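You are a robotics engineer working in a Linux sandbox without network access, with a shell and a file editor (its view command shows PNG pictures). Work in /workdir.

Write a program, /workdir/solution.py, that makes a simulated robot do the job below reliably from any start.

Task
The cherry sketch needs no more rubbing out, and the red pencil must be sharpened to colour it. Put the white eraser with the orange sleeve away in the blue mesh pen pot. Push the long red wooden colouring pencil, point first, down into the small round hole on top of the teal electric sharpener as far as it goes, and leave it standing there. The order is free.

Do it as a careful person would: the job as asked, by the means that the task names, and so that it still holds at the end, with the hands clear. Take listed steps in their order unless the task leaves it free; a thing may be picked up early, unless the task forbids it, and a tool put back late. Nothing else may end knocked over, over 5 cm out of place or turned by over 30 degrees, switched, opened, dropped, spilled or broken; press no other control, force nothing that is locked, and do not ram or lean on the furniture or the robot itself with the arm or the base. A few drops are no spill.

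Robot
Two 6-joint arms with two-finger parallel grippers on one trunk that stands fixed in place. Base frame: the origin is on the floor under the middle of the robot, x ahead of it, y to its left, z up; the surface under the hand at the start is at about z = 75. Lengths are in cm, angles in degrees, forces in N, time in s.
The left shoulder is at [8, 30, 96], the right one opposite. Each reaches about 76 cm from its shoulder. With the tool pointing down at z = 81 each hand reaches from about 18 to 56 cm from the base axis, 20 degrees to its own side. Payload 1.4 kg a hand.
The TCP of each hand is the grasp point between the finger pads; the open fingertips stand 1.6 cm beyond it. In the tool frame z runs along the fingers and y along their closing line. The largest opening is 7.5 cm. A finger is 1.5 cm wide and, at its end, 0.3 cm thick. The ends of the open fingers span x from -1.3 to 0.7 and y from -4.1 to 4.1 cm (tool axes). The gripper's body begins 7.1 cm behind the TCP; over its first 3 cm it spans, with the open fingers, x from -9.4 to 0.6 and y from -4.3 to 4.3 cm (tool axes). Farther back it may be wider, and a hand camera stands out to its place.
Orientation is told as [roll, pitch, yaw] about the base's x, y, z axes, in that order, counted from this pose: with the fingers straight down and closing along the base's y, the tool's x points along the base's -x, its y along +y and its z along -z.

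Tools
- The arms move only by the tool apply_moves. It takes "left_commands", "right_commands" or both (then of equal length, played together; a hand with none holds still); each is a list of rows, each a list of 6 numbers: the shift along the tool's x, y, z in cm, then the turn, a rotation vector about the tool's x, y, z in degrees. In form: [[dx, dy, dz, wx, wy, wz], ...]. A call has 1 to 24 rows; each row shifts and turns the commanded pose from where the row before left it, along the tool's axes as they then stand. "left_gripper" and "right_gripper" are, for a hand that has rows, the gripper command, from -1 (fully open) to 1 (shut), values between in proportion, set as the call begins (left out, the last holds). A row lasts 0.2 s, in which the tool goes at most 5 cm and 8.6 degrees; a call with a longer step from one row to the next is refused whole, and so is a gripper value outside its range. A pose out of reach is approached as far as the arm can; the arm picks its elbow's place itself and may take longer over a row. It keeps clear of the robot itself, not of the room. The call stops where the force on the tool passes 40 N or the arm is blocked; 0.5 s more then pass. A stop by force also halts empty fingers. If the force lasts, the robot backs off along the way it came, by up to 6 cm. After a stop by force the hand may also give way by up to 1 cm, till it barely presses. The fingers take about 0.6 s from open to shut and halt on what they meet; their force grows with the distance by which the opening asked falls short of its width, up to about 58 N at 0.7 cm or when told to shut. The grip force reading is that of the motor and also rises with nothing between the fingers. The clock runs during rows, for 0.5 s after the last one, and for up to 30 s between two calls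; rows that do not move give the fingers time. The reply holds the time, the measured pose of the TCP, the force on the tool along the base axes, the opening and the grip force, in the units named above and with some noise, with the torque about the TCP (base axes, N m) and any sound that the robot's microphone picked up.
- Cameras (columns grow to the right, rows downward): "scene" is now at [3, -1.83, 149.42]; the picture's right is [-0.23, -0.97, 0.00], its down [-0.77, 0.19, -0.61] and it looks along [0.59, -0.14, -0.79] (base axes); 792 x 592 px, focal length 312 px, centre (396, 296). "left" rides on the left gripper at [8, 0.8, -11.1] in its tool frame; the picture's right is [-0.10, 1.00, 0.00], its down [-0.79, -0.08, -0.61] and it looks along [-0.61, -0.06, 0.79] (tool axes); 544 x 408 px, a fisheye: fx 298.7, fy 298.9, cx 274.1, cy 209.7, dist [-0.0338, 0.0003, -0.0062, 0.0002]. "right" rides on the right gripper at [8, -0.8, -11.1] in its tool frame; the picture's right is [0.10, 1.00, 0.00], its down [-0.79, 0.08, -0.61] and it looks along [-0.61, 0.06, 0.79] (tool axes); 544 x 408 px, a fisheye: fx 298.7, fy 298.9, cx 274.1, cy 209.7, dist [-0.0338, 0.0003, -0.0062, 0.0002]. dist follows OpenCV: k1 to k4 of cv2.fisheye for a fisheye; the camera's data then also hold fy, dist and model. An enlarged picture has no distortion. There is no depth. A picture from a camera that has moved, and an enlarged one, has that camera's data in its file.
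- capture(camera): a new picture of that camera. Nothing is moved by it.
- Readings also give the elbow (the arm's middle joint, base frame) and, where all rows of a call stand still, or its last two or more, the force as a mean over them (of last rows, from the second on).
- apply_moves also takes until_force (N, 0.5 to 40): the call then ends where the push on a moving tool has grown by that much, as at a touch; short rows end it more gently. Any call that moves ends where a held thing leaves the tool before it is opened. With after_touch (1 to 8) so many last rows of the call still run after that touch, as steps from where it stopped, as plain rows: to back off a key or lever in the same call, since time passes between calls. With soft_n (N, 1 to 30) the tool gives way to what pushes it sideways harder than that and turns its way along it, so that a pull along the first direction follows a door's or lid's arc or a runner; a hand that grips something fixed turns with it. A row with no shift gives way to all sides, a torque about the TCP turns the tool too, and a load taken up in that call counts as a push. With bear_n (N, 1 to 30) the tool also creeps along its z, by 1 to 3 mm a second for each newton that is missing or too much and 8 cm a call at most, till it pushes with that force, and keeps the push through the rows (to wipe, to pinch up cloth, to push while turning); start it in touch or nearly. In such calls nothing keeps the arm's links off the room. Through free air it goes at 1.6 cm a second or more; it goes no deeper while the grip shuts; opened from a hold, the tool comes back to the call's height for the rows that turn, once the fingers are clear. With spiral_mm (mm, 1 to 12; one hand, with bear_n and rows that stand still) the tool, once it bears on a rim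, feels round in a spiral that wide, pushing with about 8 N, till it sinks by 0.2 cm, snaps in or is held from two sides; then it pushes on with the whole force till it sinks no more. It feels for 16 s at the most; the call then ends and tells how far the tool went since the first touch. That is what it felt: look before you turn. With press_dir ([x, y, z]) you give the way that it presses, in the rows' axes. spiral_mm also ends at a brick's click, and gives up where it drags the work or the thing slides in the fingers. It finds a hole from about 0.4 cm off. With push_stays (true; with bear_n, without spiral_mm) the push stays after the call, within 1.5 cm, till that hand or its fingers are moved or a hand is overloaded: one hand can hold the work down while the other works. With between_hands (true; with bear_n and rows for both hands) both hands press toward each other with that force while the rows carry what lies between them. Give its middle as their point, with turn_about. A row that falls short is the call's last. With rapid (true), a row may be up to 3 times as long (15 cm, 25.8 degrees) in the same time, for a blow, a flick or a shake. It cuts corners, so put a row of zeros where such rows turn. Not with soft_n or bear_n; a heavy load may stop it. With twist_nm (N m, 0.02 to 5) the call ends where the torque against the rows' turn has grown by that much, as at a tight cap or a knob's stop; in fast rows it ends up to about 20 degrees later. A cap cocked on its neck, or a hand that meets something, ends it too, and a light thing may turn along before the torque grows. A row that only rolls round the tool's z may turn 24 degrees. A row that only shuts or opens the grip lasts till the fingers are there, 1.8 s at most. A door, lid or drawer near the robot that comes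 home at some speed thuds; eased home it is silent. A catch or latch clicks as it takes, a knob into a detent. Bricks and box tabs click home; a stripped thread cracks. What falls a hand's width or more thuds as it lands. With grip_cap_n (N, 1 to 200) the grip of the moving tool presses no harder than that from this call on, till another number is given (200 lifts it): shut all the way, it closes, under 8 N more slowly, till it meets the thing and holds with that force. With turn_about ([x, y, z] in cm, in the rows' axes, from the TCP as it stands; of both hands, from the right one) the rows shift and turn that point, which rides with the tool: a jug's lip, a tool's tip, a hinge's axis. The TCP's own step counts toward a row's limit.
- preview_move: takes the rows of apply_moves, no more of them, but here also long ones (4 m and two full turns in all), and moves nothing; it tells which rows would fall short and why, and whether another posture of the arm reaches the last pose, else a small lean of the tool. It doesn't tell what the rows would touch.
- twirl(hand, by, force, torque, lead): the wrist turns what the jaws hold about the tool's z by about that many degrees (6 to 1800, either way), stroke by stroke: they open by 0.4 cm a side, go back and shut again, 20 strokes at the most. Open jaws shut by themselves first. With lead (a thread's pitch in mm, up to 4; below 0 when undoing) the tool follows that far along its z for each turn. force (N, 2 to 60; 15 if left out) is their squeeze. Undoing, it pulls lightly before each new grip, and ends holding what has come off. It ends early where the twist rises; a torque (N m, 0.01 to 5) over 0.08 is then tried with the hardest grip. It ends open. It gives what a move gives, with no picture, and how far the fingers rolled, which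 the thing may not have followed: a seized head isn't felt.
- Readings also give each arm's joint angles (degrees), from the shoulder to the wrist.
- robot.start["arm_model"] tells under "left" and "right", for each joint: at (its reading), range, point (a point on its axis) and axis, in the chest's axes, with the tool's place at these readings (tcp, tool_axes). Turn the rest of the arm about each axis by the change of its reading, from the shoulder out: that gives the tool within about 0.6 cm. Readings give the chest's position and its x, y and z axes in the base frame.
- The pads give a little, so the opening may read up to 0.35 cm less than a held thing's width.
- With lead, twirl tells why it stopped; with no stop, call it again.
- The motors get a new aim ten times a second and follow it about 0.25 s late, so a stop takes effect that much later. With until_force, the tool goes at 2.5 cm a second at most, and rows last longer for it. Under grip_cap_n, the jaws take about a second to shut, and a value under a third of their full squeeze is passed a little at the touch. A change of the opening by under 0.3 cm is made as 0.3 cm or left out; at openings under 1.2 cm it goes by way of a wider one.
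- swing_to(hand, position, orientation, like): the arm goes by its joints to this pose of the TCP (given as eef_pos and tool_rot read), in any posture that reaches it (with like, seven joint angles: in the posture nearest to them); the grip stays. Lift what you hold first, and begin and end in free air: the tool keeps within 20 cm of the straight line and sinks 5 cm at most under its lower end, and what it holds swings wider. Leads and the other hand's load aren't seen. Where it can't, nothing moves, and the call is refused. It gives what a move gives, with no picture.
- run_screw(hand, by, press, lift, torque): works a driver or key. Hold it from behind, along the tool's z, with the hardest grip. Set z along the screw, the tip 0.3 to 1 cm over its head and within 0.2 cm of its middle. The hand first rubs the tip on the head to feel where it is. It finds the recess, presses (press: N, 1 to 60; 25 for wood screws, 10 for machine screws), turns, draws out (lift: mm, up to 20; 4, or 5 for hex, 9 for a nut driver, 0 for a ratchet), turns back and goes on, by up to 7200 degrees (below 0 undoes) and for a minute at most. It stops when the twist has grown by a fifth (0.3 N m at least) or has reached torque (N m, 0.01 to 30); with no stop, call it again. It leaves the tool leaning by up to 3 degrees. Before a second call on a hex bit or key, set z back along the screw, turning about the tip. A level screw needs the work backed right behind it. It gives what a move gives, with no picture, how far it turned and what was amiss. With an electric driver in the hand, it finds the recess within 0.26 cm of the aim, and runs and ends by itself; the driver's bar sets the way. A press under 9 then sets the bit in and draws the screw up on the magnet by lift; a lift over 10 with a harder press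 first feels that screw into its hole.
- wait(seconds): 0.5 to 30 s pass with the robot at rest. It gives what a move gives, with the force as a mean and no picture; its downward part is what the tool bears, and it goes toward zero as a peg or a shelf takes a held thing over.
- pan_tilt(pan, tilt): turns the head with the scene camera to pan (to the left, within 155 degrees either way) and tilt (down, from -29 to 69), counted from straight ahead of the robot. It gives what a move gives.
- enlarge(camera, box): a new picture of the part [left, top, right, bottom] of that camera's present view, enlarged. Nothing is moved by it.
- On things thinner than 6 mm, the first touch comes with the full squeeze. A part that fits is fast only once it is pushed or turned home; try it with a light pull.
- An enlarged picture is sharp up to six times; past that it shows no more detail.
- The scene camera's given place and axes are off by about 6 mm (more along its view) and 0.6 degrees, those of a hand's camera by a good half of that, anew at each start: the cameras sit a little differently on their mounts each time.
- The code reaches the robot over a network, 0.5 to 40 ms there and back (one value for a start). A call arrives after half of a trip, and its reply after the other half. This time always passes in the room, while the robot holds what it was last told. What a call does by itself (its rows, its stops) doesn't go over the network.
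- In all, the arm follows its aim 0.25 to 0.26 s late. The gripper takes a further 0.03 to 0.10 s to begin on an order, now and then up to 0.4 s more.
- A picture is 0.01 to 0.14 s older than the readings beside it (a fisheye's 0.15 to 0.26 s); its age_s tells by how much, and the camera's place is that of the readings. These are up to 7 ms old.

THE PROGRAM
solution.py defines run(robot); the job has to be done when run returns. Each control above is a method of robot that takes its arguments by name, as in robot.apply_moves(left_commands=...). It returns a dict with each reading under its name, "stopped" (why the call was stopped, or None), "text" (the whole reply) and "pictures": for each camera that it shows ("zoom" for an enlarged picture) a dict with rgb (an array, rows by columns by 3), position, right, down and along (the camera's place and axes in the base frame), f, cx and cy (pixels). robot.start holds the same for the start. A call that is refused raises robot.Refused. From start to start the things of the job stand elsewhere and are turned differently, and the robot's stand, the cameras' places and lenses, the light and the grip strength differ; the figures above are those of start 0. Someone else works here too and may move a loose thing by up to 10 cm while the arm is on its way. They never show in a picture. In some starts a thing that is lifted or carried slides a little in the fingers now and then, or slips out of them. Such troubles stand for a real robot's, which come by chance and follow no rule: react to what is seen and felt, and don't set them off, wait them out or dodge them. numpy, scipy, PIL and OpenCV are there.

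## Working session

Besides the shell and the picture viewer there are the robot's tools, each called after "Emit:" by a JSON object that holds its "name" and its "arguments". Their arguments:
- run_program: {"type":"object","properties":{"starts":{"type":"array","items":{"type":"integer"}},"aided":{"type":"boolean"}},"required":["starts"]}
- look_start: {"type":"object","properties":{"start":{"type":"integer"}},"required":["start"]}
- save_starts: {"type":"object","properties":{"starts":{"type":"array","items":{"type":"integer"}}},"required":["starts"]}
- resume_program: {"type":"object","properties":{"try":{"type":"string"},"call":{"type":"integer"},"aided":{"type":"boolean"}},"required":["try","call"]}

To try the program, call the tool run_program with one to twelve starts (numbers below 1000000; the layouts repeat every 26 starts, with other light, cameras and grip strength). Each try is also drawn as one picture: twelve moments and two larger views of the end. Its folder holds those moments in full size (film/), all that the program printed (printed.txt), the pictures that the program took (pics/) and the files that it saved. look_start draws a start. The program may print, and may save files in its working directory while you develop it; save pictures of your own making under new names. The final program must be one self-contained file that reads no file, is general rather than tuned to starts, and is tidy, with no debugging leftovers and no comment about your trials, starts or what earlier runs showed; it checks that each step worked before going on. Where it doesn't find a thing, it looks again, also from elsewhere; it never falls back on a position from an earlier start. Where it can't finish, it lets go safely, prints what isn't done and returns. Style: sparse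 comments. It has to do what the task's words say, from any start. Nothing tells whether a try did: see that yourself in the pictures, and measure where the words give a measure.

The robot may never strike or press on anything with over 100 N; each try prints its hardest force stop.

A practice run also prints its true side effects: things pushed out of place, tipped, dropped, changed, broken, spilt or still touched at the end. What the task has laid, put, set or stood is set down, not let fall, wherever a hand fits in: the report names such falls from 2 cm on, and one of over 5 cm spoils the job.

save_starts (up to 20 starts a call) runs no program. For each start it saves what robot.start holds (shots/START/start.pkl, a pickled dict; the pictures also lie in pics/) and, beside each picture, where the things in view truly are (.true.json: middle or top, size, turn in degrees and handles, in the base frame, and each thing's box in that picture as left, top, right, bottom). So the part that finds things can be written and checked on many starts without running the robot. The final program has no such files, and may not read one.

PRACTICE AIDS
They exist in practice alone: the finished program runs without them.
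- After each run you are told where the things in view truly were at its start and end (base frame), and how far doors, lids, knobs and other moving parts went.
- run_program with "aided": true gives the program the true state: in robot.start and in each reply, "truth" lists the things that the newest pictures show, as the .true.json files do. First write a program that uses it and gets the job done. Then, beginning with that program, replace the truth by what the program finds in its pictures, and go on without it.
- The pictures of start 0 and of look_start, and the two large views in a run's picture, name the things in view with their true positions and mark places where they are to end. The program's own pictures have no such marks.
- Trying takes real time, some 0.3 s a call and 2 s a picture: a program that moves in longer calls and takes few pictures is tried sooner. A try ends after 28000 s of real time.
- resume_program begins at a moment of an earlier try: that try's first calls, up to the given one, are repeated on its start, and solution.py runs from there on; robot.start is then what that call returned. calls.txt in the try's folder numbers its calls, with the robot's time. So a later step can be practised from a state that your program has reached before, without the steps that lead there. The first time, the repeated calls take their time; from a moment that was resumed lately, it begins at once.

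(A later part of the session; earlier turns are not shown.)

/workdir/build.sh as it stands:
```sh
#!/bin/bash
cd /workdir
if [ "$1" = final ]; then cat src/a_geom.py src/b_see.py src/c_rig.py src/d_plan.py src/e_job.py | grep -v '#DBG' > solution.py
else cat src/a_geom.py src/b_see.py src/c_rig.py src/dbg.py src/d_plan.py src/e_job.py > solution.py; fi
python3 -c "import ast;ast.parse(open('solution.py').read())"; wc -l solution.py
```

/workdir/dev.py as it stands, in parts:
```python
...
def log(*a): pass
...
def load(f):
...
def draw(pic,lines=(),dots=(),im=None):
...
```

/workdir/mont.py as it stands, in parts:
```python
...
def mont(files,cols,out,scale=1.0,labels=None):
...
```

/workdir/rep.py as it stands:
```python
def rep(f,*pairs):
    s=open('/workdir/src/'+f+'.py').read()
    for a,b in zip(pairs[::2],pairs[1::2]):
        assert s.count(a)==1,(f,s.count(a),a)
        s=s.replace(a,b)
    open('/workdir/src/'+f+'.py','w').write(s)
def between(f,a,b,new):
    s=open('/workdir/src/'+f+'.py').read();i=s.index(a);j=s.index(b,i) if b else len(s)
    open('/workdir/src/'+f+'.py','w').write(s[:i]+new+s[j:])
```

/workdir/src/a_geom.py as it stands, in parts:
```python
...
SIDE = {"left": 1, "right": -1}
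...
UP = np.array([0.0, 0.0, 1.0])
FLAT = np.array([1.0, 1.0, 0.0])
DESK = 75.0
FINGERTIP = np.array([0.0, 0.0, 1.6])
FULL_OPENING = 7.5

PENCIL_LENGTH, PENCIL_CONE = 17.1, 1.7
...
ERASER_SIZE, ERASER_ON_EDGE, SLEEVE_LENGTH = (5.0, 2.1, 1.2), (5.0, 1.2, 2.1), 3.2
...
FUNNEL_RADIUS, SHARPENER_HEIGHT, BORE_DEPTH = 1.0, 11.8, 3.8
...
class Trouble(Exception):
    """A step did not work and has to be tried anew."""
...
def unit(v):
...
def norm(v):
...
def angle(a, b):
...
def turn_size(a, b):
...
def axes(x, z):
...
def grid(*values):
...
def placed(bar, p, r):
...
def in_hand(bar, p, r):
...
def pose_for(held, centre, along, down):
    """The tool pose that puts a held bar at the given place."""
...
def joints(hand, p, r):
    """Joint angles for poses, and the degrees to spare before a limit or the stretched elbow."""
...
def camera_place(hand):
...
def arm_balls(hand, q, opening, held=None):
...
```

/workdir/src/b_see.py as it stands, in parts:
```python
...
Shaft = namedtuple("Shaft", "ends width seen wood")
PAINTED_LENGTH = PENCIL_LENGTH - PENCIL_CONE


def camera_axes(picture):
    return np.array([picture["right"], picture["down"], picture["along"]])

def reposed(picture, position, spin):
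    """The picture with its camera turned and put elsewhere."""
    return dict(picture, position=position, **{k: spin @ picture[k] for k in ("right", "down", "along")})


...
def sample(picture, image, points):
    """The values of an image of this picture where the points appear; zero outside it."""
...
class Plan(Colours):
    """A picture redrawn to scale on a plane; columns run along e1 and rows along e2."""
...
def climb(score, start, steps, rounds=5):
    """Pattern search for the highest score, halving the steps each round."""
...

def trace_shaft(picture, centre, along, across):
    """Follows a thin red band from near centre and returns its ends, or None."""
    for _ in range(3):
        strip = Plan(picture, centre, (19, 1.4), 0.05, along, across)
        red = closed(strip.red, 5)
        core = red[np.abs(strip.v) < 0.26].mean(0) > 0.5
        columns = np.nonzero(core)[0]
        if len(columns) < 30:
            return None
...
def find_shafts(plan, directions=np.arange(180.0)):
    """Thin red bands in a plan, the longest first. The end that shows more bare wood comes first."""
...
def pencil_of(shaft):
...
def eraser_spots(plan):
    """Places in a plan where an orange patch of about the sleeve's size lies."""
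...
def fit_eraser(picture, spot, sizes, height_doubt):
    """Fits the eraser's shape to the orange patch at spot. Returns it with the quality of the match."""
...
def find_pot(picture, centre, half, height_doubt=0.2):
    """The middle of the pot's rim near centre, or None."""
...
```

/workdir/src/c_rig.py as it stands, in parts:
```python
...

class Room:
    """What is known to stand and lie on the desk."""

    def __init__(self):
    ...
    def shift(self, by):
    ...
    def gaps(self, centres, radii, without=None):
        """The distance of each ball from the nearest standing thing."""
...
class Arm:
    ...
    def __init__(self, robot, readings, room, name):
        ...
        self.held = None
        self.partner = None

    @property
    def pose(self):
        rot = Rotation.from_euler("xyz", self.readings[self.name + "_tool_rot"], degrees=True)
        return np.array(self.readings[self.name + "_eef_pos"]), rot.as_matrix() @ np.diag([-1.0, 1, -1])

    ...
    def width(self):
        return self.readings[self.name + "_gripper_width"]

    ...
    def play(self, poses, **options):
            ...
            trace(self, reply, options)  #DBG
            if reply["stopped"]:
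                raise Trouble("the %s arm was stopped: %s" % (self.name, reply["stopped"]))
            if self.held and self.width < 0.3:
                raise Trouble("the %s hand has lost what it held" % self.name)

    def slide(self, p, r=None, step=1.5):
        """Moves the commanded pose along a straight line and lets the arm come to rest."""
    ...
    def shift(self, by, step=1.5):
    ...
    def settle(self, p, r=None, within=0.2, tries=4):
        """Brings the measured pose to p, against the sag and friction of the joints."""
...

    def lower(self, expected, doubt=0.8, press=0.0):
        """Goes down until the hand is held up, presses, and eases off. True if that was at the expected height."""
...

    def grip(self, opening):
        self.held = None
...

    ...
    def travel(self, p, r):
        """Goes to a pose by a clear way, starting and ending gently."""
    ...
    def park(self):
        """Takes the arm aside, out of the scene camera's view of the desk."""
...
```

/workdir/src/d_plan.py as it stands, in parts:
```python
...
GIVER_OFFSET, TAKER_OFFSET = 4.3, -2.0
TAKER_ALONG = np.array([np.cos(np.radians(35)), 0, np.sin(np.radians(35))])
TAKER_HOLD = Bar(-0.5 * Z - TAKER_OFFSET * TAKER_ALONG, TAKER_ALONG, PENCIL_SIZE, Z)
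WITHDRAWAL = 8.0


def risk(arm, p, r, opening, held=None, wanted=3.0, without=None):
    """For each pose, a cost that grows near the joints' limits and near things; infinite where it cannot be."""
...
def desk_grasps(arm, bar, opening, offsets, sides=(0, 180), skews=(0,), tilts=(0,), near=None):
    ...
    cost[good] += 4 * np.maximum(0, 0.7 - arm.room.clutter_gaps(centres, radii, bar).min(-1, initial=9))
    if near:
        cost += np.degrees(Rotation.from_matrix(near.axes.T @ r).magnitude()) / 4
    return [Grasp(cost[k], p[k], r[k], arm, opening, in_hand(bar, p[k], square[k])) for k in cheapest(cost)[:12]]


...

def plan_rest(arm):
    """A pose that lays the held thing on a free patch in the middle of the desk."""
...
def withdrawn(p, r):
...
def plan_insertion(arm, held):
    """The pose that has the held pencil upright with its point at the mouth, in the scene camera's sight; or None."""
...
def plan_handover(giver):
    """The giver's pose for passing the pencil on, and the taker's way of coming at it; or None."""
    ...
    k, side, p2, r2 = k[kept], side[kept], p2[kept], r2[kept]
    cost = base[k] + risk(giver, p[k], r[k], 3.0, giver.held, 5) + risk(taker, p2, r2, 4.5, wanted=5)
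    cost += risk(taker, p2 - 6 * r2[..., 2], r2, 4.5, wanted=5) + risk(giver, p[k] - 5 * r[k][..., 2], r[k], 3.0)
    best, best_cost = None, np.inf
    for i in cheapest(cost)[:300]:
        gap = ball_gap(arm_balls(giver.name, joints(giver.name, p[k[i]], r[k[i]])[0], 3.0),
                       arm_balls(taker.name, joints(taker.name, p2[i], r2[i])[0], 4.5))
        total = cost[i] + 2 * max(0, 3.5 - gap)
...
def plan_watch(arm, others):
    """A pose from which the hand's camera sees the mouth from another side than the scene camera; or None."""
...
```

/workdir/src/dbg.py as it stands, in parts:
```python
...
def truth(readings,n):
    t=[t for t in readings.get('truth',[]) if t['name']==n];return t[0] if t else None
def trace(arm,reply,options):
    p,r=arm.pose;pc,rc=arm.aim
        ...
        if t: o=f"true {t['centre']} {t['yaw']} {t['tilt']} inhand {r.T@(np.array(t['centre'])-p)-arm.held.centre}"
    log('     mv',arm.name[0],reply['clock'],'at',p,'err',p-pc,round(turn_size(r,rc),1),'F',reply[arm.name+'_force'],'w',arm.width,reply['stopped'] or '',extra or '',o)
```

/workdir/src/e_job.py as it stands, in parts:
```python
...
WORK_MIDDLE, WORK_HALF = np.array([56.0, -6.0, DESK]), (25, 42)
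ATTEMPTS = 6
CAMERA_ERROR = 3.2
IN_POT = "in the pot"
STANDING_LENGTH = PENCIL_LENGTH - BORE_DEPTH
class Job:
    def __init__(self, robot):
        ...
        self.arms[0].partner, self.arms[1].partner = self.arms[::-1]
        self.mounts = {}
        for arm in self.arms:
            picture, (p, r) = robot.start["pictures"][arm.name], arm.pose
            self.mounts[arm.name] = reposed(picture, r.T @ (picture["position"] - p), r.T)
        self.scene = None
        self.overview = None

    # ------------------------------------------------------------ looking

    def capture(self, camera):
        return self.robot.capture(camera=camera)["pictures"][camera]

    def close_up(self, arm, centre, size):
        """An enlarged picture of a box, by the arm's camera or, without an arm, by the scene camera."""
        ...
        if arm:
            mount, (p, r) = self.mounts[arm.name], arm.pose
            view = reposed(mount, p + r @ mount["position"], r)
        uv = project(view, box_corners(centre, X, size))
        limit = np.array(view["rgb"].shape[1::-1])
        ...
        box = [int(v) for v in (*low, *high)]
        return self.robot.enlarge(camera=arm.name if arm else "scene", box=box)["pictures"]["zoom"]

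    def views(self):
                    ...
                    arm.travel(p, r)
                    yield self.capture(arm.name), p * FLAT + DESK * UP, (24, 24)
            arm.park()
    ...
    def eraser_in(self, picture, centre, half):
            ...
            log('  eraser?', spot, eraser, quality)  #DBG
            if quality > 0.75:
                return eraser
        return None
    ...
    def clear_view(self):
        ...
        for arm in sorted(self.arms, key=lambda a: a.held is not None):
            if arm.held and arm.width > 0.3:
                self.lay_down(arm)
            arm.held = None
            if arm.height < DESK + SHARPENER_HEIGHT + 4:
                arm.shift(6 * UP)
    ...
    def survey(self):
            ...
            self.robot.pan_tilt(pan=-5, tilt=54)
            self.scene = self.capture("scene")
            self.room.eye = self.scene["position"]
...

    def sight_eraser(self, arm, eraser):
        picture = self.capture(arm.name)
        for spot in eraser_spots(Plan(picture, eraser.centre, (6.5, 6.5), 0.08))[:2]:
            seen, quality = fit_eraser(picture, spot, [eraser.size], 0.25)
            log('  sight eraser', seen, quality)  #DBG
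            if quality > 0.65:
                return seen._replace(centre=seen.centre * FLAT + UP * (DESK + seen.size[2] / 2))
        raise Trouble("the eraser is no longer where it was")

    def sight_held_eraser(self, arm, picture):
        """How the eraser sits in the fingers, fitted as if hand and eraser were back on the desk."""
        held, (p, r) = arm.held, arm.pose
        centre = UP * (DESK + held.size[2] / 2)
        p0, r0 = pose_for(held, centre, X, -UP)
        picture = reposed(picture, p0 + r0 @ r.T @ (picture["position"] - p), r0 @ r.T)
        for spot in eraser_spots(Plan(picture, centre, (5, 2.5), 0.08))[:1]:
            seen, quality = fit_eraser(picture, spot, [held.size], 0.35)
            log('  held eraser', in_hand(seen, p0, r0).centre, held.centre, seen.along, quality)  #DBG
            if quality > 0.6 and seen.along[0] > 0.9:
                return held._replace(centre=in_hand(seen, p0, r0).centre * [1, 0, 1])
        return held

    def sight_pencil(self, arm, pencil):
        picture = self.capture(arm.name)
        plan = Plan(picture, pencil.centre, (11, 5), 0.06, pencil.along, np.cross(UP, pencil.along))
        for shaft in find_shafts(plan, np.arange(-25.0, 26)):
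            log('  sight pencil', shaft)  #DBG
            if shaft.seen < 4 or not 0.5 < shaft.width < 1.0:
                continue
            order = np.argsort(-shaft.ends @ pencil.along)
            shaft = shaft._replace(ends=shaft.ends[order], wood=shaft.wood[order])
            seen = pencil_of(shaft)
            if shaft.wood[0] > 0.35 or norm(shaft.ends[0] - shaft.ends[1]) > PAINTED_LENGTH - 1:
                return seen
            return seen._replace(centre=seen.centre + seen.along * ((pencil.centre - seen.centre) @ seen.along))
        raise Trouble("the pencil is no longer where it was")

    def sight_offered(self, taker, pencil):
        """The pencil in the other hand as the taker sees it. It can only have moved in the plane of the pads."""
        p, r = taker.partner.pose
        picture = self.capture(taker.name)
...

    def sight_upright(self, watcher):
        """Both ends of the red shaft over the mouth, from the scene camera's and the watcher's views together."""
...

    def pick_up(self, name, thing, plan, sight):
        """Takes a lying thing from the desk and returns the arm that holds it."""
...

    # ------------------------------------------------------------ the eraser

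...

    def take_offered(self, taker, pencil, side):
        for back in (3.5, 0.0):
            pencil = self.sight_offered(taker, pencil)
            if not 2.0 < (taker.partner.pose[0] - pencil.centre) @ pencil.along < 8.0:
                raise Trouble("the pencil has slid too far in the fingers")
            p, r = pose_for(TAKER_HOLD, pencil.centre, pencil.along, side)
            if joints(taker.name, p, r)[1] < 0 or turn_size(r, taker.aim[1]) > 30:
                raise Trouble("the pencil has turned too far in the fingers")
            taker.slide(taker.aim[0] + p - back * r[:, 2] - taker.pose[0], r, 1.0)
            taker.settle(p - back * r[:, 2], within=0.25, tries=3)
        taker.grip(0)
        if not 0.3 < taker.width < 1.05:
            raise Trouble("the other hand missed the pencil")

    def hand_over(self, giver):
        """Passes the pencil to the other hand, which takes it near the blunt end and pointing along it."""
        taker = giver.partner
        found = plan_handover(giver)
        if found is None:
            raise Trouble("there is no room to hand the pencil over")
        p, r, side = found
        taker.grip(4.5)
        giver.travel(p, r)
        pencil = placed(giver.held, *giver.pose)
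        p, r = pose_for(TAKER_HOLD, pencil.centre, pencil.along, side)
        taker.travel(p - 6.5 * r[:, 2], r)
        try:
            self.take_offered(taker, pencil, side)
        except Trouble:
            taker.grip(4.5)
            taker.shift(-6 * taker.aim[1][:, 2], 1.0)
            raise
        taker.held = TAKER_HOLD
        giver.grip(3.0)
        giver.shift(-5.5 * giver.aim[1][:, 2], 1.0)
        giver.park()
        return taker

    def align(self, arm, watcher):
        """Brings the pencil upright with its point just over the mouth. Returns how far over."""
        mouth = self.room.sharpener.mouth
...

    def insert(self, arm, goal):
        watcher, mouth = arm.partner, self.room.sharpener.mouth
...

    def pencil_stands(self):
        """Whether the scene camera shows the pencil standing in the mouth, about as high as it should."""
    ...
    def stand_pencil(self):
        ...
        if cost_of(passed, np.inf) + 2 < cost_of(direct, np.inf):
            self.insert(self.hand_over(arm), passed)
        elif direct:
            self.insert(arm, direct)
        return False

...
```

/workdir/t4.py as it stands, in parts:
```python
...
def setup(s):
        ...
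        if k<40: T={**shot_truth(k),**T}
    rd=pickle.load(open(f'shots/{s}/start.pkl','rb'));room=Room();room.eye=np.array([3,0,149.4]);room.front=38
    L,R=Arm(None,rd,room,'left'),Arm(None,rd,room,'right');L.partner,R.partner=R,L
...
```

View /workdir/v/a.png

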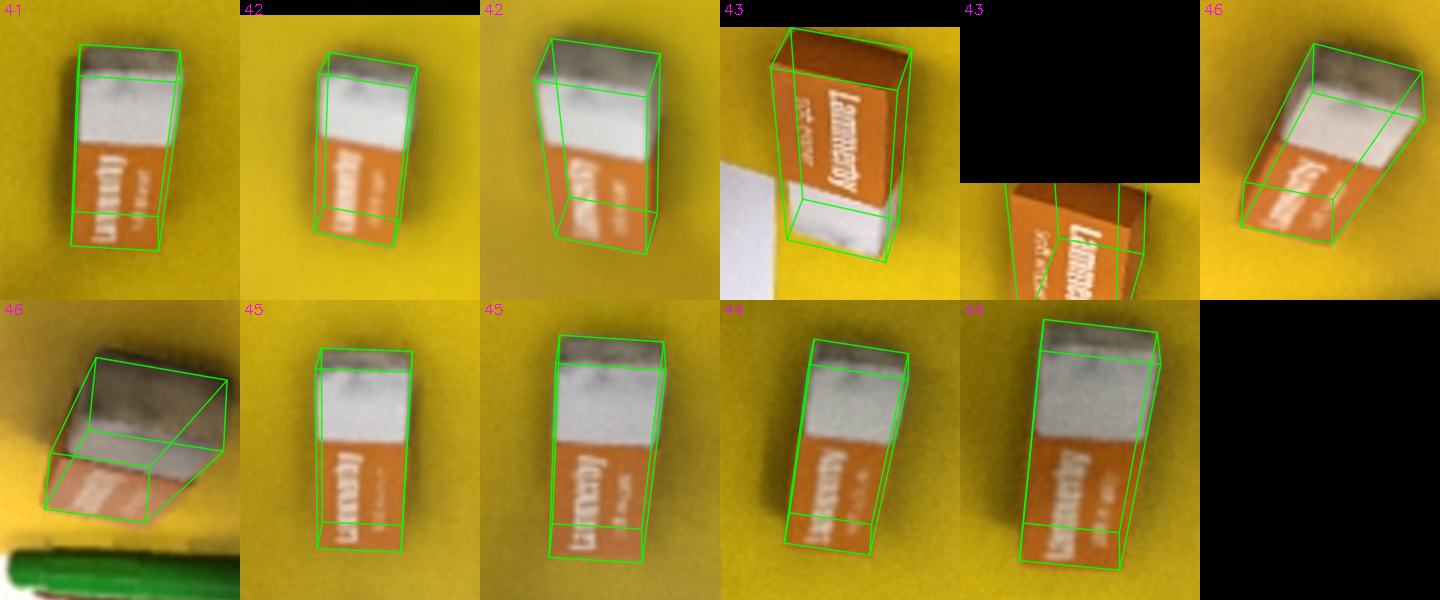

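```bash
cd /workdir && cat > t7.py <<'E'
from dev import *
import pickle
res=[];out=[]
for s in range(40):
    st=pickle.load(open(f'shots/{s}/start.pkl','rb'))
    for h in SIDE:
        pic={k:(np.array(v) if isinstance(v,list) else v) for k,v in st['pictures'][h].items()}
        r=Rotation.from_euler("xyz", st[h+"_tool_rot"], degrees=True).as_matrix() @ np.diag([-1.0, 1, -1]);p=np.array(st[h+'_eef_pos'])
        m=reposed(pic,r.T@(pic['position']-p),r.T);w=st[h+'_gripper_width']
        tips=[]
        for sd in(-1,1):
            pl=Plan(m,np.array([0,sd*w/2,1.6]),(2,1.5),0.02,unit([11.9,0,8]),sd*Y)
            val=sample(m,m['rgb'].max(-1).astype(np.float32),pl.points)/255
            dark=val<0.33
            n,lab=cv2.connectedComponents(dark.astype(np.uint8));k=np.bincount(lab[:,0][lab[:,0]>0],minlength=2).argmax()
            rows,cols=np.nonzero(lab==k);e=cols>=cols.max()-8
            tips.append((pl.u[cols.max()],pl.v[rows[e]].mean()))
            if s<6 and sd==1: out.append(sample(m,m['rgb'],pl.points)[...,::-1].copy())
        res.append((s,SIDE[h],*tips[0],*tips[1],m['f'],*m['position']))
res=np.array(res);print(res[:16]);
u=(res[:,2]+res[:,4])/2;sep=res[:,3]+res[:,5];lat=(res[:,5]-res[:,3])/2
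for n,v in(('u',u),('sep',sep),('lat',lat)): print(n,np.percentile(v,[0,10,25,50,75,90,100]))
mont(out,6,'v/a.png',1)
E
python3 t7.py
```

```text
[[  0.     1.     0.48   0.89   0.5   -0.21 298.7    8.03   0.73 -11.08]
 [  0.    -1.     0.86   0.42   1.8    1.05 298.7    8.11  -0.82 -11.08]
 [  1.     1.     0.24   0.41   0.24   0.11 298.7    8.09   0.76 -11.06]
 [  1.    -1.     0.58   0.37   0.58  -0.12 298.7    8.14  -0.8  -11.09]
 [  2.     1.     0.44   0.38   0.46   0.09 298.7    7.98   0.76 -11.06]
 [  2.    -1.     0.82   0.37   0.78   0.36 298.7    8.04  -0.87 -11.08]
 [  3.     1.     1.02   0.21   1.     0.33 298.7    8.15   0.81 -11.03]
 [  3.    -1.     0.88   0.15   0.86   0.4  298.7    8.08  -0.69 -11.07]
 [  4.     1.     0.42   1.35   0.     0.29 298.7    7.99   0.78 -11.06]
 [  4.    -1.     0.22   0.5    0.22   0.55 298.7    8.    -0.89 -11.11]
 [  5.     1.     0.58   0.13   0.58   0.51 298.7    7.98   0.81 -11.06]
 [  5.    -1.     0.38  -0.06   0.58   1.29 298.7    7.97  -0.84 -11.07]
 [  6.     1.     0.68   0.39   0.68   0.28 298.7    8.09   0.8  -11.05]
 [  6.    -1.     0.38  -0.08   0.46   0.37 298.7    7.99  -0.71 -11.07]
 [  7.     1.     2.    -1.32   0.26   0.11 298.7    7.98   0.78 -11.05]
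 [  7.    -1.     0.6    0.48   0.68  -0.28 298.7    8.06  -0.89 -11.08]]
u [-0.03  0.2   0.35  0.49  0.67  1.13  1.38]
sep [-1.34  0.2   0.42  0.55  0.73  1.04  1.67]
lat [-0.72 -0.38 -0.22 -0.05  0.18  0.45  0.9 ]
```

View /workdir/v/a.png

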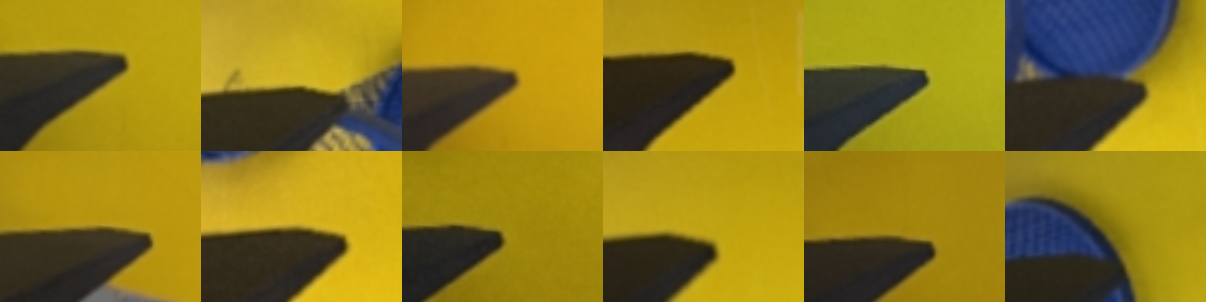

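```bash
cd /workdir && cat > t7.py <<'E'
from dev import *
import pickle
M=[]
for s in range(40):
    st=pickle.load(open(f'shots/{s}/start.pkl','rb'))
    for h in SIDE:
        pic={k:(np.array(v) if isinstance(v,list) else v) for k,v in st['pictures'][h].items()}
        r=Rotation.from_euler("xyz", st[h+"_tool_rot"], degrees=True).as_matrix() @ np.diag([-1.0, 1, -1]);p=np.array(st[h+'_eef_pos'])
        M.append((reposed(pic,r.T@(pic['position']-p),r.T),st[h+'_gripper_width']))
def model(g,opening):
    corners=np.array([[g[0],0,-1.4],[g[1],0,1.6],[g[2],0,1.6],[g[2],g[3],1.6],[g[2],g[4],-0.4],[g[2],g[5],-2.4]])+Y*opening/2
    pts=np.vstack([np.linspace(a,b,12) for a,b in zip(corners,corners[1:])]);out=np.repeat([-Y,-Y,X,Y,Y],12,0)
    return np.vstack([pts,pts*[1,-1,1]]),np.vstack([out,out*[1,-1,1]])
def bright(m): return np.log(cv2.GaussianBlur(m['rgb'].max(-1).astype(np.float32),(0,0),0.8)+20)
B=[bright(m) for m,w in M]
def contrast(i,k,g):
    m,w=M[i];pts,out=model(g,w)
    return np.minimum(sample(m,B[i],pts-k+0.07*out)-sample(m,B[i],pts-k-0.07*out),0.6).mean()
g=np.array([-3.85,-1.3,0.7,0.3,0.6,1.1])
mv=axes(X,[-8,0,12.7]).T
for it in range(3):
    K=[];Q=[]
    for i in range(len(M)):
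        st=np.array(grid(np.arange(-.9,1,.15),np.arange(-.9,1,.15),(-.7,0,.7))).T@mv if it==0 else [K0[i]]
        k=max(st,key=lambda k:contrast(i,k,g))
        d,q=climb(lambda d:contrast(i,k+d@mv,g),np.zeros(3),(.1,.1,.3));K.append(k+d@mv);Q.append(q)
    K0=K=np.array(K)
    g,q=climb(lambda g:np.mean([contrast(i,K[i],g) for i in range(0,80,2)]),g,(.3,.3,0.001,.05,.05,.1),3)
    print(g,q,np.percentile(Q,[0,10,50]),(K@mv.T).mean(0),(K@mv.T).std(0),np.abs(K@mv.T).max(0))
out=[]
for i in np.argsort(Q)[[0,1,2,3,4,40]]:
    m,w=M[i];k=2;big=dict(m,**{a:m[a]*k for a in ('f','fy','cx','cy')},rgb=cv2.resize(m['rgb'],None,fx=k,fy=k))
    pts=model(g,w)[0]-K[i];out.append(draw(big,[pts[:60],pts[60:]])[280:560,250:850]);print(i,Q[i],K[i]@mv.T)
mont(out,3,'v/a.png',1)
E
python3 t7.py
```

```text
[-2.88 -0.7   0.7   0.23  0.55  1.25] 0.53415287 [0.3  0.38 0.43] [0.18 0.03 0.34] [0.23 0.24 0.38] [0.66 0.69 1.23]
[-2.88 -0.7   0.7   0.23  0.55  1.25] 0.54378855 [0.43 0.5  0.57] [0.17 0.03 0.27] [0.23 0.25 0.41] [0.64 0.7  1.19]
[-2.88 -0.7   0.7   0.23  0.55  1.25] 0.54378855 [0.43 0.5  0.57] [0.17 0.03 0.27] [0.23 0.25 0.41] [0.64 0.7  1.19]
66 0.42732885 [ 0.31 -0.01  0.33]
78 0.43057 [ 0.13 -0.23  0.79]
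36 0.4322203 [ 0.14 -0.08  0.13]
14 0.45077735 [0.35 0.08 0.02]
63 0.48242265 [ 0.59 -0.7   0.31]
61 0.5678216 [0.64 0.09 0.06]
```

View /workdir/v/a.png

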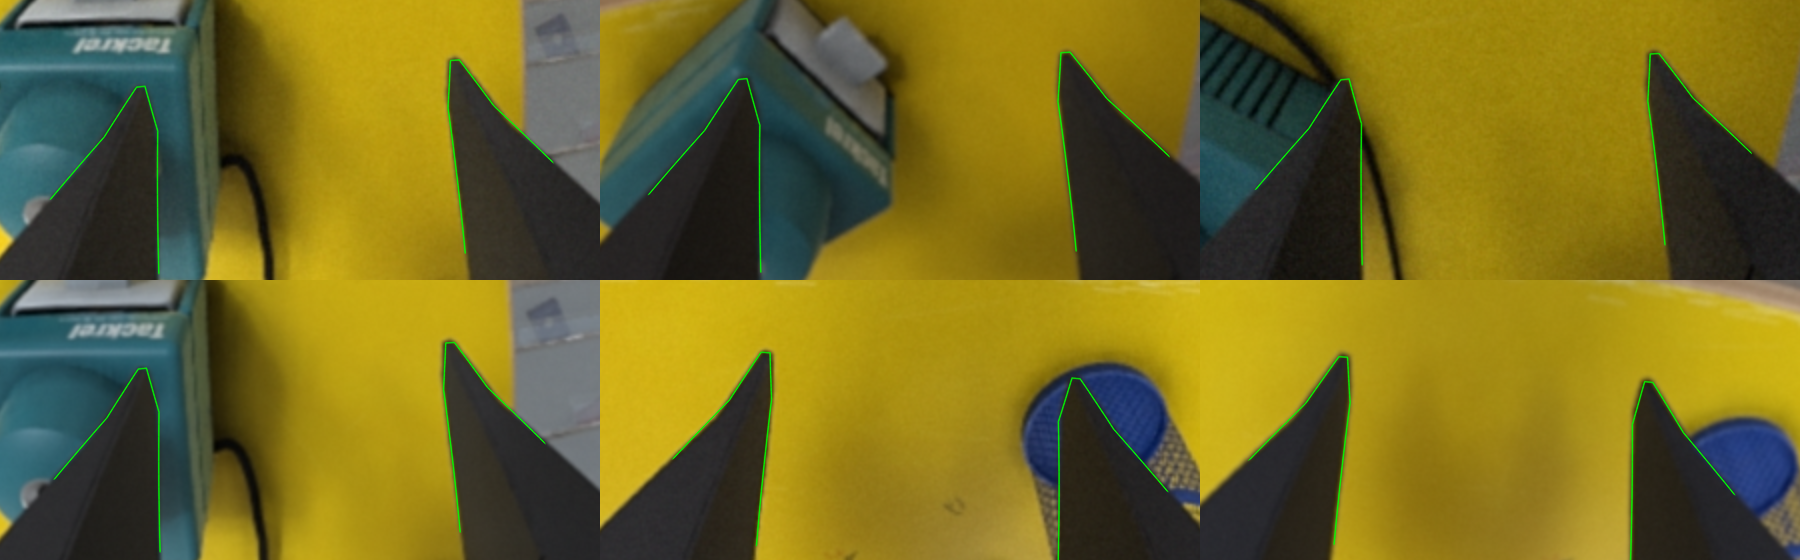

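```bash
cd /workdir && cat > p2.py <<'E'
from rep import *
rep('b_see','def trace_shaft(','''def camera_error(mount, opening):
    """How far a hand's camera sits from its given place, judged by the outlines of the fingertips."""
    corners = FINGER_OUTLINE + Y * opening / 2
    edge = np.vstack([np.linspace(a, b, 12) for a, b in zip(corners, corners[1:])])
    outward = 0.07 * np.repeat([-Y, -Y, X, Y, Y], 12, 0)
    outer, inner = (np.vstack([points, points * [1, -1, 1]]) for points in (edge + outward, edge - outward))
    light = np.log(cv2.GaussianBlur(mount["rgb"].max(-1).astype(np.float32), (0, 0), 0.8) + 20)
    moves = axes(X, FINGERTIP - mount["position"]).T

    def contrast(k):
        return np.minimum(sample(mount, light, outer - k @ moves) - sample(mount, light, inner - k @ moves), 0.6).mean()

    steps = np.linspace(-0.9, 0.9, 13)
    k, best = climb(contrast, max(zip(*grid(steps, steps, (-0.7, 0, 0.7))), key=contrast), (0.1, 0.1, 0.3))
    return k @ moves if best > 0.25 else np.zeros(3)


def trace_shaft(''',
'PAINTED_LENGTH = PENCIL_LENGTH - PENCIL_CONE\n','''PAINTED_LENGTH = PENCIL_LENGTH - PENCIL_CONE
FINGER_OUTLINE = np.array([[-2.88, 0, -1.72], [-0.7, 0, 1.28], [0.7, 0, 1.28],
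                           [0.7, 0.23, 1.28], [0.7, 0.55, -0.72], [0.7, 1.25, -2.72]])
''',
'def reposed(picture, position, spin):','def reposed(picture, position, spin=np.eye(3)):')

rep('c_rig','''        self.partner = None
''','''        self.partner = None
        self.failed_grasps = []
''',
'''            if reply["stopped"]:
                raise Trouble("the %s arm was stopped: %s" % (self.name, reply["stopped"]))
            if self.held and self.width < 0.3:
                raise Trouble("the %s hand has lost what it held" % self.name)
''','''            if self.held and self.width < EMPTY_GRIP:
                raise Trouble("the %s hand has lost what it held" % self.name)
            if reply["stopped"]:
                if norm(self.pose[0] - poses[-1][0]) > 2.0:
                    raise Trouble("the %s arm was stopped: %s" % (self.name, reply["stopped"]))
                return
''','''class Room:
''','''EMPTY_GRIP = 0.15


class Room:
''')
between('c_rig','    def lower(','    def grip(','''    def lower(self, expected, doubt):
        """Goes straight down until the hand is held up. Returns how far above the expected height that was."""
        line, free_lag = self.pose[0], 0.5
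        while self.height > expected - doubt - 0.5:
            before = self.height
            step = np.clip(before - expected - 0.8, 0.7, 1.6)
            self.shift(0.6 * (line - self.pose[0]) * FLAT - UP * step, 0.6)
            if before - self.height > 0.7 * step:
                free_lag = max(0.5, self.lag)
            elif before - self.height < 0.25 and self.lag > free_lag + (1.1 if self.height < expected + doubt else 1.8):
                break
        self.shift(UP * max(0.0, self.lag - free_lag - 0.3))
        log('   lower: off', round(self.height - expected, 2))  #DBG
        return self.height - expected

    def feel_in(self):
        """Pushes the held pencil down while feeling round for the way in."""
        self.readings.update(self.robot.apply_moves(**{self.name + "_commands": [[0.0] * 6] * 3}, bear_n=10, spiral_mm=6,
                                                    press_dir=(-self.aim[1][2]).round(3).tolist()))
        self.aim = self.pose
        trace(self, self.readings, {})  #DBG

''')

rep('d_plan','''    if near:
        cost += np.degrees(Rotation.from_matrix(near.axes.T @ r).magnitude()) / 4
''','''    for failed in arm.failed_grasps:
        cost += 2 * (turn_size(failed, r) < 14)
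    if near:
        cost += turn_size(near.axes, r) / 4
''','def plan_rest(','''def plan_first_look(grasp):
    """A place above all that stands on the desk from which the hand's camera sees the place of the grasp."""
    arm, target = grasp.arm, grasp.position * FLAT + UP * (DESK + 0.5)
    height, back = grid(np.arange(11.0, 19), np.arange(0.0, 14))
    p = grasp.position + np.outer(height, UP) + np.outer(back, unit(grasp.axes[:, 0] * FLAT))
    r = np.broadcast_to(grasp.axes, (len(p), 3, 3))
    camera = p + grasp.axes @ camera_place(arm.name)
    off_axis = angle(target - camera, grasp.axes @ CAMERA_AXIS)
    hidden = arm.room.gaps(np.linspace(target, camera, 16)[2:], 1.0).min(0) < 0
    cost = risk(arm, p, r, grasp.opening, wanted=4.5) + height / 3 + back / 8 + np.maximum(0, off_axis - 20) / 3
    return p[np.argmin(cost + 10 * hidden)]


def plan_rest(''')
rep('a_geom','FULL_OPENING = 7.5\n','CAMERA_AXIS = np.array([-0.61, 0.0, 0.79])\nFULL_OPENING = 7.5\n')

rep('e_job','ATTEMPTS = 6\nCAMERA_ERROR = 3.2\n','ATTEMPTS = 6\n',
'''        self.mounts = {}
        for arm in self.arms:
            picture, (p, r) = robot.start["pictures"][arm.name], arm.pose
            self.mounts[arm.name] = reposed(picture, r.T @ (picture["position"] - p), r.T)
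        self.scene = None
        self.overview = None
''','''        self.mounts, self.mount_errors = {}, {}
        for arm in self.arms:
            picture, (p, r) = robot.start["pictures"][arm.name], arm.pose
            self.mounts[arm] = reposed(picture, r.T @ (picture["position"] - p), r.T)
            self.mount_errors[arm] = camera_error(self.mounts[arm], arm.width)
        self.scene = None
        self.overview = None
        self.last_seen = {}
''',
'''    def capture(self, camera):
        return self.robot.capture(camera=camera)["pictures"][camera]
''','''    def corrected(self, arm, picture):
        return reposed(picture, picture["position"] + arm.pose[1] @ self.mount_errors[arm] - arm.sag * UP)

    def capture(self, arm):
        return self.corrected(arm, self.robot.capture(camera=arm.name)["pictures"][arm.name])
''',
'''            mount, (p, r) = self.mounts[arm.name], arm.pose
            view = reposed(mount, p + r @ mount["position"], r)
''','''            mount, (p, r) = self.mounts[arm], arm.pose
            view = self.corrected(arm, reposed(mount, p + r @ mount["position"], r))
''',
'''        return self.robot.enlarge(camera=arm.name if arm else "scene", box=box)["pictures"]["zoom"]
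''','''        picture = self.robot.enlarge(camera=arm.name if arm else "scene", box=box)["pictures"]["zoom"]
        return self.corrected(arm, picture) if arm else picture
''',
'yield self.capture(arm.name), p','yield self.capture(arm), p',
'self.scene = self.capture("scene")','self.scene = self.robot.capture(camera="scene")["pictures"]["scene"]',
'            if quality > 0.75:\n','            if quality > 0.68:\n',
'''            if arm.held and arm.width > 0.3:
                self.lay_down(arm)
            arm.held = None
''','''            if arm.held and arm.width > EMPTY_GRIP:
                self.lay_down(arm)
            arm.held, arm.sag = None, 0.0
''')
rep('c_rig','        self.failed_grasps = []\n','        self.failed_grasps = []\n        self.sag = 0.0  # how much lower than read the fingers are, as felt on the desk\n')
between('e_job','    def sight_eraser(','    def sight_upright(','''    def sight_eraser(self, arm, eraser):
        for spot in eraser_spots(Plan(self.capture(arm), eraser.centre, (9, 9), 0.08))[:3]:
            seen, quality = fit_eraser(self.close_up(arm, spot, (7.5, 7.5, 2)), spot, [ERASER_SIZE, ERASER_ON_EDGE], 1.2)
            log('  sight eraser', seen, quality)  #DBG
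            if quality > 0.6:
                return seen._replace(centre=seen.centre * FLAT + UP * (DESK + seen.size[2] / 2))
        raise Trouble("the eraser is no longer where it was")

    def sight_held_eraser(self, arm):
        """How the eraser sits in the fingers, fitted as if hand and eraser were back on the desk."""
        held, (p, r) = arm.held, arm.pose
        picture = self.close_up(arm, p + r @ held.centre, (8, 8, 4))
        centre = UP * (DESK + held.size[2] / 2)
        p0, r0 = pose_for(held, centre, X, -UP)
        picture = reposed(picture, p0 + r0 @ r.T @ (picture["position"] - p), r0 @ r.T)
        for spot in eraser_spots(Plan(picture, centre, (5, 2.5), 0.08))[:1]:
            seen, quality = fit_eraser(picture, spot, [held.size], 0.35)
            log('  held eraser', in_hand(seen, p0, r0).centre, held.centre, seen.along, quality)  #DBG
            if quality > 0.6 and seen.along[0] > 0.9:
                return held._replace(centre=in_hand(seen, p0, r0).centre * [1, 0, 1])
        return held

    def sight_pencil(self, arm, pencil):
        plan = Plan(self.capture(arm), pencil.centre, (12, 7), 0.06, pencil.along, np.cross(UP, pencil.along))
        for shaft in find_shafts(plan, np.arange(-25.0, 26)):
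            log('  sight pencil', shaft)  #DBG
            if shaft.seen < 4 or not 0.45 < shaft.width < 1.0:
                continue
            order = np.argsort(-shaft.ends @ pencil.along)
            shaft = shaft._replace(ends=shaft.ends[order], wood=shaft.wood[order])
            seen = pencil_of(shaft)
            slid = (seen.centre - pencil.centre) @ seen.along
            if norm(shaft.ends[0] - shaft.ends[1]) > PAINTED_LENGTH - 1 or shaft.wood[0] > 0.35 and slid > -3:
                return seen
            return seen._replace(centre=seen.centre - slid * seen.along)
        raise Trouble("the pencil is no longer where it was")

    def sight_offered(self, taker, pencil):
        """The pencil in the other hand as the taker sees it: in the plane of the pads, as near as its length tells."""
        p, r = taker.partner.pose
        picture = self.capture(taker)
        pads = pencil.centre + pencil.along * ((p - pencil.centre) @ pencil.along)
        across = unit(np.cross(r[:, 1], pencil.along))
        for shaft in find_shafts(Plan(picture, pads - 6.5 * pencil.along, (6, 9), 0.06, pencil.along, across),
                                 np.arange(-45.0, 46)):
            order = np.argsort(shaft.ends @ pencil.along)
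            blunt, front = shaft.ends[order]
            along, scale = unit(front - blunt), PAINTED_LENGTH / norm(front - blunt)
            log('  sight offered', shaft, norm(np.cross(pads - blunt, along)), (pads - blunt) @ along, scale)  #DBG
            if shaft.seen > 4 and 0.5 < shaft.width < 1.05 and norm(np.cross(pads - blunt, along)) < 5.0:
                if shaft.wood[order[1]] > 0.35 and 0.85 < scale < 1.15:
                    blunt = picture["position"] + scale * (blunt - picture["position"])
                return pencil._replace(centre=blunt + along * PENCIL_LENGTH / 2, along=along)
        raise Trouble("the pencil does not show in the other hand")

''')
between('e_job','    def pick_up(','    # ------------------------------------------------------------ the eraser','''    def approach(self, name, thing, plan, sight):
        """Brings the open fingers down to the desk around a lying thing, looking at it on the way."""
        same_place = norm(thing.centre - self.last_seen.get(name, 0)) < 1.0
        self.last_seen[name] = thing.centre
        grasp = plan(self.arms, thing)
        if grasp is None:
            raise Trouble("the %s is out of reach" % name)
        arm, hover, felt = grasp.arm, plan_first_look(grasp), False
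        for look in range(9):
            log('grasp', arm.name, grasp.cost, grasp.position, angle(grasp.axes[:, 2], -UP), grasp.opening, hover - grasp.position)  #DBG
            if arm.opening != grasp.opening:
                arm.grip(grasp.opening)
            arm.travel(hover, grasp.axes)
            arm.settle(hover, within=0.6)
            seen = sight(arm, thing)
            error = (seen.centre - thing.centre) * FLAT
            if not same_place and (norm(error) > 3.0 or abs(seen.along @ thing.along) < 0.9):
                raise Trouble("the %s may have been moved" % name)
            self.room.shift(error)
            thing, grasp, last = seen, plan([arm], seen, grasp), grasp
            if grasp is None:
                raise Trouble("the %s is out of reach" % name)
            steady = norm(grasp.position - last.position) < 1.2 and turn_size(grasp.axes, last.axes) < 12
            if look > 1 and steady and grasp.opening == last.opening:
                arm.slide(arm.aim[0] + (grasp.position - arm.pose[0]) * FLAT - 0.5 * UP, grasp.axes)
                arm.settle(grasp.position * FLAT + UP * arm.height, within=0.25, tries=2)
                off = arm.lower(grasp.position[2] + arm.sag, 1.8)
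                if abs(off) < 0.6 or felt and off < 1.0:
                    return grasp
                if felt or off > 2.0:
                    arm.failed_grasps.append(grasp.axes)
                    raise Trouble("the fingers came down on something")
                arm.sag, felt = arm.sag + off, True
            hover = grasp.position + UP * (arm.sag + (3.0 if look else 6.5))
        raise Trouble("the hand did not come to rest over the %s" % name)

    def pick_up(self, name, thing, plan, sight):
        """Takes a lying thing from the desk and returns the arm that holds it."""
        grasp = self.approach(name, thing, plan, sight)
        arm, width = grasp.arm, grasp.held.size[0 if abs(grasp.held.along[1]) > 0.7 else 1]
        if abs(grasp.axes[2, 1]) > 0.1 and width + 1.2 < grasp.opening:
            arm.grip(width + 0.8)
            arm.lower(arm.height - 0.4, 1.0)
        arm.grip(0)
        if not max(EMPTY_GRIP, width - 0.7) < arm.width < width + 0.3:
            arm.grip(grasp.opening)
            arm.failed_grasps.append(grasp.axes)
            raise Trouble("the fingers missed the %s" % name)
        arm.held, arm.sag = grasp.held, 0.0
        arm.shift(5.5 * UP, 1.0)
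        return arm

    def lay_down(self, arm):
        goal = plan_rest(arm)
        if goal:
            arm.travel(goal.position + 4 * UP, goal.axes)
        arm.lower(goal.position[2] if goal else DESK + 1.5, 1.8)
        arm.grip(min(arm.width + 2, FULL_OPENING))
        arm.shift(7 * UP, 1.0)

''')
rep('e_job','''            picture = self.capture(arm.name)
            arm.held = self.sight_held_eraser(arm, picture)
            pot = find_pot(picture, self.room.pot, (12, 12), 0.8)
''','''            arm.held = self.sight_held_eraser(arm)
            pot = find_pot(self.capture(arm), self.room.pot, (12, 12), 0.8)
''')
between('e_job','    def take_offered(','    def align(','''    def take_offered(self, taker, pencil, side):
        """Closes in on the offered pencil by sight and grips it. Returns how it is then held."""
        for look in range(5):
            seen = self.sight_offered(taker, pencil)
            offset = (taker.partner.pose[0] - seen.centre) @ seen.along
            if not 0.0 < offset < 9.0:
                raise Trouble("the pencil has slid too far in the fingers")
            hold = TAKER_HOLD._replace(centre=TAKER_HOLD.centre + max(0.0, GIVER_OFFSET - 1 - offset) * TAKER_ALONG)
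            p, r = pose_for(hold, seen.centre, seen.along, side)
            if joints(taker.name, p, r)[1] < 0 or turn_size(r, taker.aim[1]) > 30:
                raise Trouble("the pencil has turned too far in the fingers")
            centred = look > 0 and abs((p - taker.pose[0]) @ r[:, 1]) < 1.0
            pencil, p = seen, p if centred else p + 3.5 * r @ BACK_OFF
            taker.slide(taker.aim[0] + p - taker.pose[0], r, 1.0)
            taker.settle(p, within=0.25, tries=3)
            if centred:
                taker.grip(0)
                if EMPTY_GRIP < taker.width < 1.05:
                    return hold
                break
        raise Trouble("the other hand missed the pencil")

    def hand_over(self, giver):
        """Passes the pencil to the other hand, which takes it near the blunt end and pointing along it."""
        taker = giver.partner
        found = plan_handover(giver)
        if found is None:
            raise Trouble("there is no room to hand the pencil over")
        p, r, side = found
        taker.grip(TAKER_OPENING)
        giver.travel(p, r)
        pencil = placed(giver.held, *giver.pose)
        p, r = pose_for(TAKER_HOLD, pencil.centre, pencil.along, side)
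        taker.travel(p + 7 * r @ BACK_OFF, r)
        try:
            taker.held = self.take_offered(taker, pencil, side)
        except Trouble:
            taker.grip(TAKER_OPENING)
            taker.shift(-6 * taker.aim[1][:, 2], 1.0)
            raise
        giver.grip(3.0)
        giver.shift(-5.5 * giver.aim[1][:, 2], 1.0)
        giver.park()
        return taker

''')
rep('d_plan','WITHDRAWAL = 8.0\n','TAKER_OPENING = 4.5\nBACK_OFF = np.array([0.2, 0.0, -1.0])\nWITHDRAWAL = 8.0\n',
'risk(taker, p2, r2, 4.5, wanted=5)','risk(taker, p2, r2, TAKER_OPENING, wanted=5)',
'    cost += risk(taker, p2 - 6 * r2[..., 2], r2, 4.5, wanted=5) + risk(giver, p[k] - 5 * r[k][..., 2], r[k], 3.0)\n',
'    cost += risk(taker, p2 + 7 * r2 @ BACK_OFF, r2, TAKER_OPENING, wanted=5)\n    cost += risk(giver, p[k] - 5 * r[k][..., 2], r[k], 3.0)\n',
'r2[i])[0], 4.5))','r2[i])[0], TAKER_OPENING))')
between('e_job','    def insert(','    def pencil_stands(','''    def push_in(self, arm, watcher):
        """Sinks the held pencil to the bottom of the bore."""
        for _ in range(3):
            gap = self.align(arm, watcher)
            bottom = arm.height - gap - BORE_DEPTH
            if 0.6 < arm.lower(bottom, 0.8) < BORE_DEPTH - 0.8:
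                arm.feel_in()
            if arm.height < bottom + 0.8:
                return
            arm.shift(UP * (bottom + BORE_DEPTH + 3 - arm.aim[0][2]), 1.0)
        raise Trouble("the pencil did not go into the hole")

    def insert(self, arm):
        watcher, mouth = arm.partner, self.room.sharpener.mouth
        goal = plan_insertion(arm, arm.held)
        if goal is None:
            raise Trouble("the pencil cannot go into the sharpener as it is held")
        arm.travel(goal.position + 4 * UP, goal.axes)
        deep = goal.position - BORE_DEPTH * UP
        stages = (goal.position + UP, deep, withdrawn(deep, goal.axes))
        watch = plan_watch(watcher, [arm_balls(arm.name, joints(arm.name, p, goal.axes)[0], 5.0) for p in stages])
        if watch is None:
            raise Trouble("there is no place to watch the sharpener from")
        watcher.grip(FULL_OPENING)
        watcher.travel(*watch)
        self.push_in(arm, watcher)
        self.room.pencil_stands = True
        for pushes_left in (2, 1, 0):
            p, r = arm.pose
            arm.grip(5.0)
            arm.slide(withdrawn(p, r), step=1.0)
            arm.park()
            (_, top), _ = self.sight_upright(watcher)
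            proud = norm(top - mouth) - STANDING_LENGTH
            log('stands', top - mouth, proud)  #DBG
            if proud < 0.6:
                return
            if pushes_left:
                arm.travel(withdrawn(p, r), r)
                arm.slide(p, step=1.0)
                arm.grip(0)
                arm.feel_in()
        raise Trouble("the pencil does not go all the way in")

''')
rep('e_job','''            self.insert(self.hand_over(arm), passed)
        elif direct:
            self.insert(arm, direct)
''','''            self.insert(self.hand_over(arm))
        elif direct:
            self.insert(arm)
''')
s=open('src/dbg.py').read()
s=s.replace("    log('     mv'","""    for n in ('pen pot','electric pencil sharpener','eraser','blunt colouring pencil'):
        t=truth(reply,n)
        if t:
            c=np.array(t['centre']);held=any(a.held and (a.held.size[0]>9)==(n[0]=='b') and n[:2] in('bl','er') for a in (arm,arm.partner))
            if not held and (n not in _last or norm(c-_last[n])>0.25): log('TRUE',n[:8],c,t['tilt'],'moved %.1f'%norm(c-_last[n]) if n in _last else '',reply['clock'],p)
            _last[n]=c
    log('     mv'""").replace("def trace(","_last={}\ndef trace(")
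open('src/dbg.py','w').write(s)
E
python3 p2.py && ./build.sh && cat t4.py
```

```text
1528 solution.py
from dev import *
import pickle
def setup(s):
    T={}
    for k in (s,s+26):
        if k<40: T={**shot_truth(k),**T}
    rd=pickle.load(open(f'shots/{s}/start.pkl','rb'));room=Room();room.eye=np.array([3,0,149.4]);room.front=38
    L,R=Arm(None,rd,room,'left'),Arm(None,rd,room,'right');L.partner,R.partner=R,L
    room.pot=np.array(T['pen pot']['centre'])*FLAT+UP*84.8
    m=T["sharpener's mouth"];room.sharpener=Sharpener(np.array(m['top'])*FLAT+UP*86.8,heading(m['yaw']-90.))
    e=T['eraser'];return L,R,room,Bar(np.array(e['centre']),heading(float(e['yaw'])),ERASER_SIZE),Bar(np.array(T['blunt colouring pencil']['centre']),-X,PENCIL_SIZE)
def az(v): return round(np.degrees(np.arctan2(v[1],v[0])))
def des(r): return f"[lean {angle(r[:,2],-UP):.0f} cam {az(r[:,0])}]"
if __name__=='__main__':
  for s in range(26):
    try: L,R,room,e,pc=setup(s)
    except KeyError as k: print(s,'missing',k);continue
    t=time.time();g=plan_eraser_grasp([L,R],e);o=f'{s} E {g.arm.name[0]} {g.cost:.1f} {des(g.axes)} op {g.opening:.1f}'
    rel=plan_release(g.arm,g.held);rel=rel and rel[1:]
    o+=f' rel {des(rel[1])} d {84.8-(rel[0]+rel[1]@FINGERTIP)[2]:.1f}' if rel else ' REST'
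    o+=f' {time.time()-t:.1f}s';t=time.time()
    g=plan_pencil_grasp([L,R],pc);o+=f' | P {g.arm.name[0]} {g.cost:.1f} {des(g.axes)} op {g.opening} {time.time()-t:.1f}s';t=time.time()
    g.arm.held=g.held;h=plan_handover(g.arm)
    if h: b=placed(g.held,*h[:2]);o+=f' H {b.centre} {az(b.along)} {angle(b.along,UP)-90:.0f}'
    else: o+=' NOHAND'
    i=plan_insertion(L,TAKER_HOLD);o+=f' ic {i.cost:.1f}';i=i[1:];o+=f' I {az(i[1][:,2])}'
    w=plan_watch(R,[arm_balls('left',joints('left',p,i[1])[0],op) for p,op in((i[0]+UP,1),(i[0]-UP*4,5),(withdrawn(i[0]-UP*4,i[1]),5))])
    o+=f' W {des(w[1])}' if w else ' NOWATCH'
    print(o,f'{time.time()-t:.1f}s')
```

```bash
cd /workdir && python3 - <<'E'
from rep import *
rep('e_job','if 0.6 < arm.lower(bottom, 0.8) < BORE_DEPTH - 0.8:','if 0.6 < arm.lower(bottom, 1.2) < BORE_DEPTH - 0.8:','if arm.height < bottom + 0.8:','if -1.5 < arm.height - bottom < 0.8:')
E
./build.sh; cat > sm.sh <<'E'
#!/bin/bash
# short summary of runs
for d in /workdir/runs/$1*; do echo "== $(basename $d) $(tail -1 $d/calls.txt | cut -d' ' -f2)s"; grep -h '^TROUBLE\|lower\|^stands\|^TRUE.*moved\|^align' $d/log.txt | sed 's/  */ /g; s/^align \(\[[^]]*\]\) \[[^]]*\]/A \1/; s/ lower: off/ off/; s/^\(TRUE.*moved [0-9.]* [0-9.]*\).*/\1/' | cut -c1-100 | tr '\n' ';' | cut -c1-${2:-900}; echo; done
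E
chmod +x sm.sh
```

```text
1528 solution.py
```

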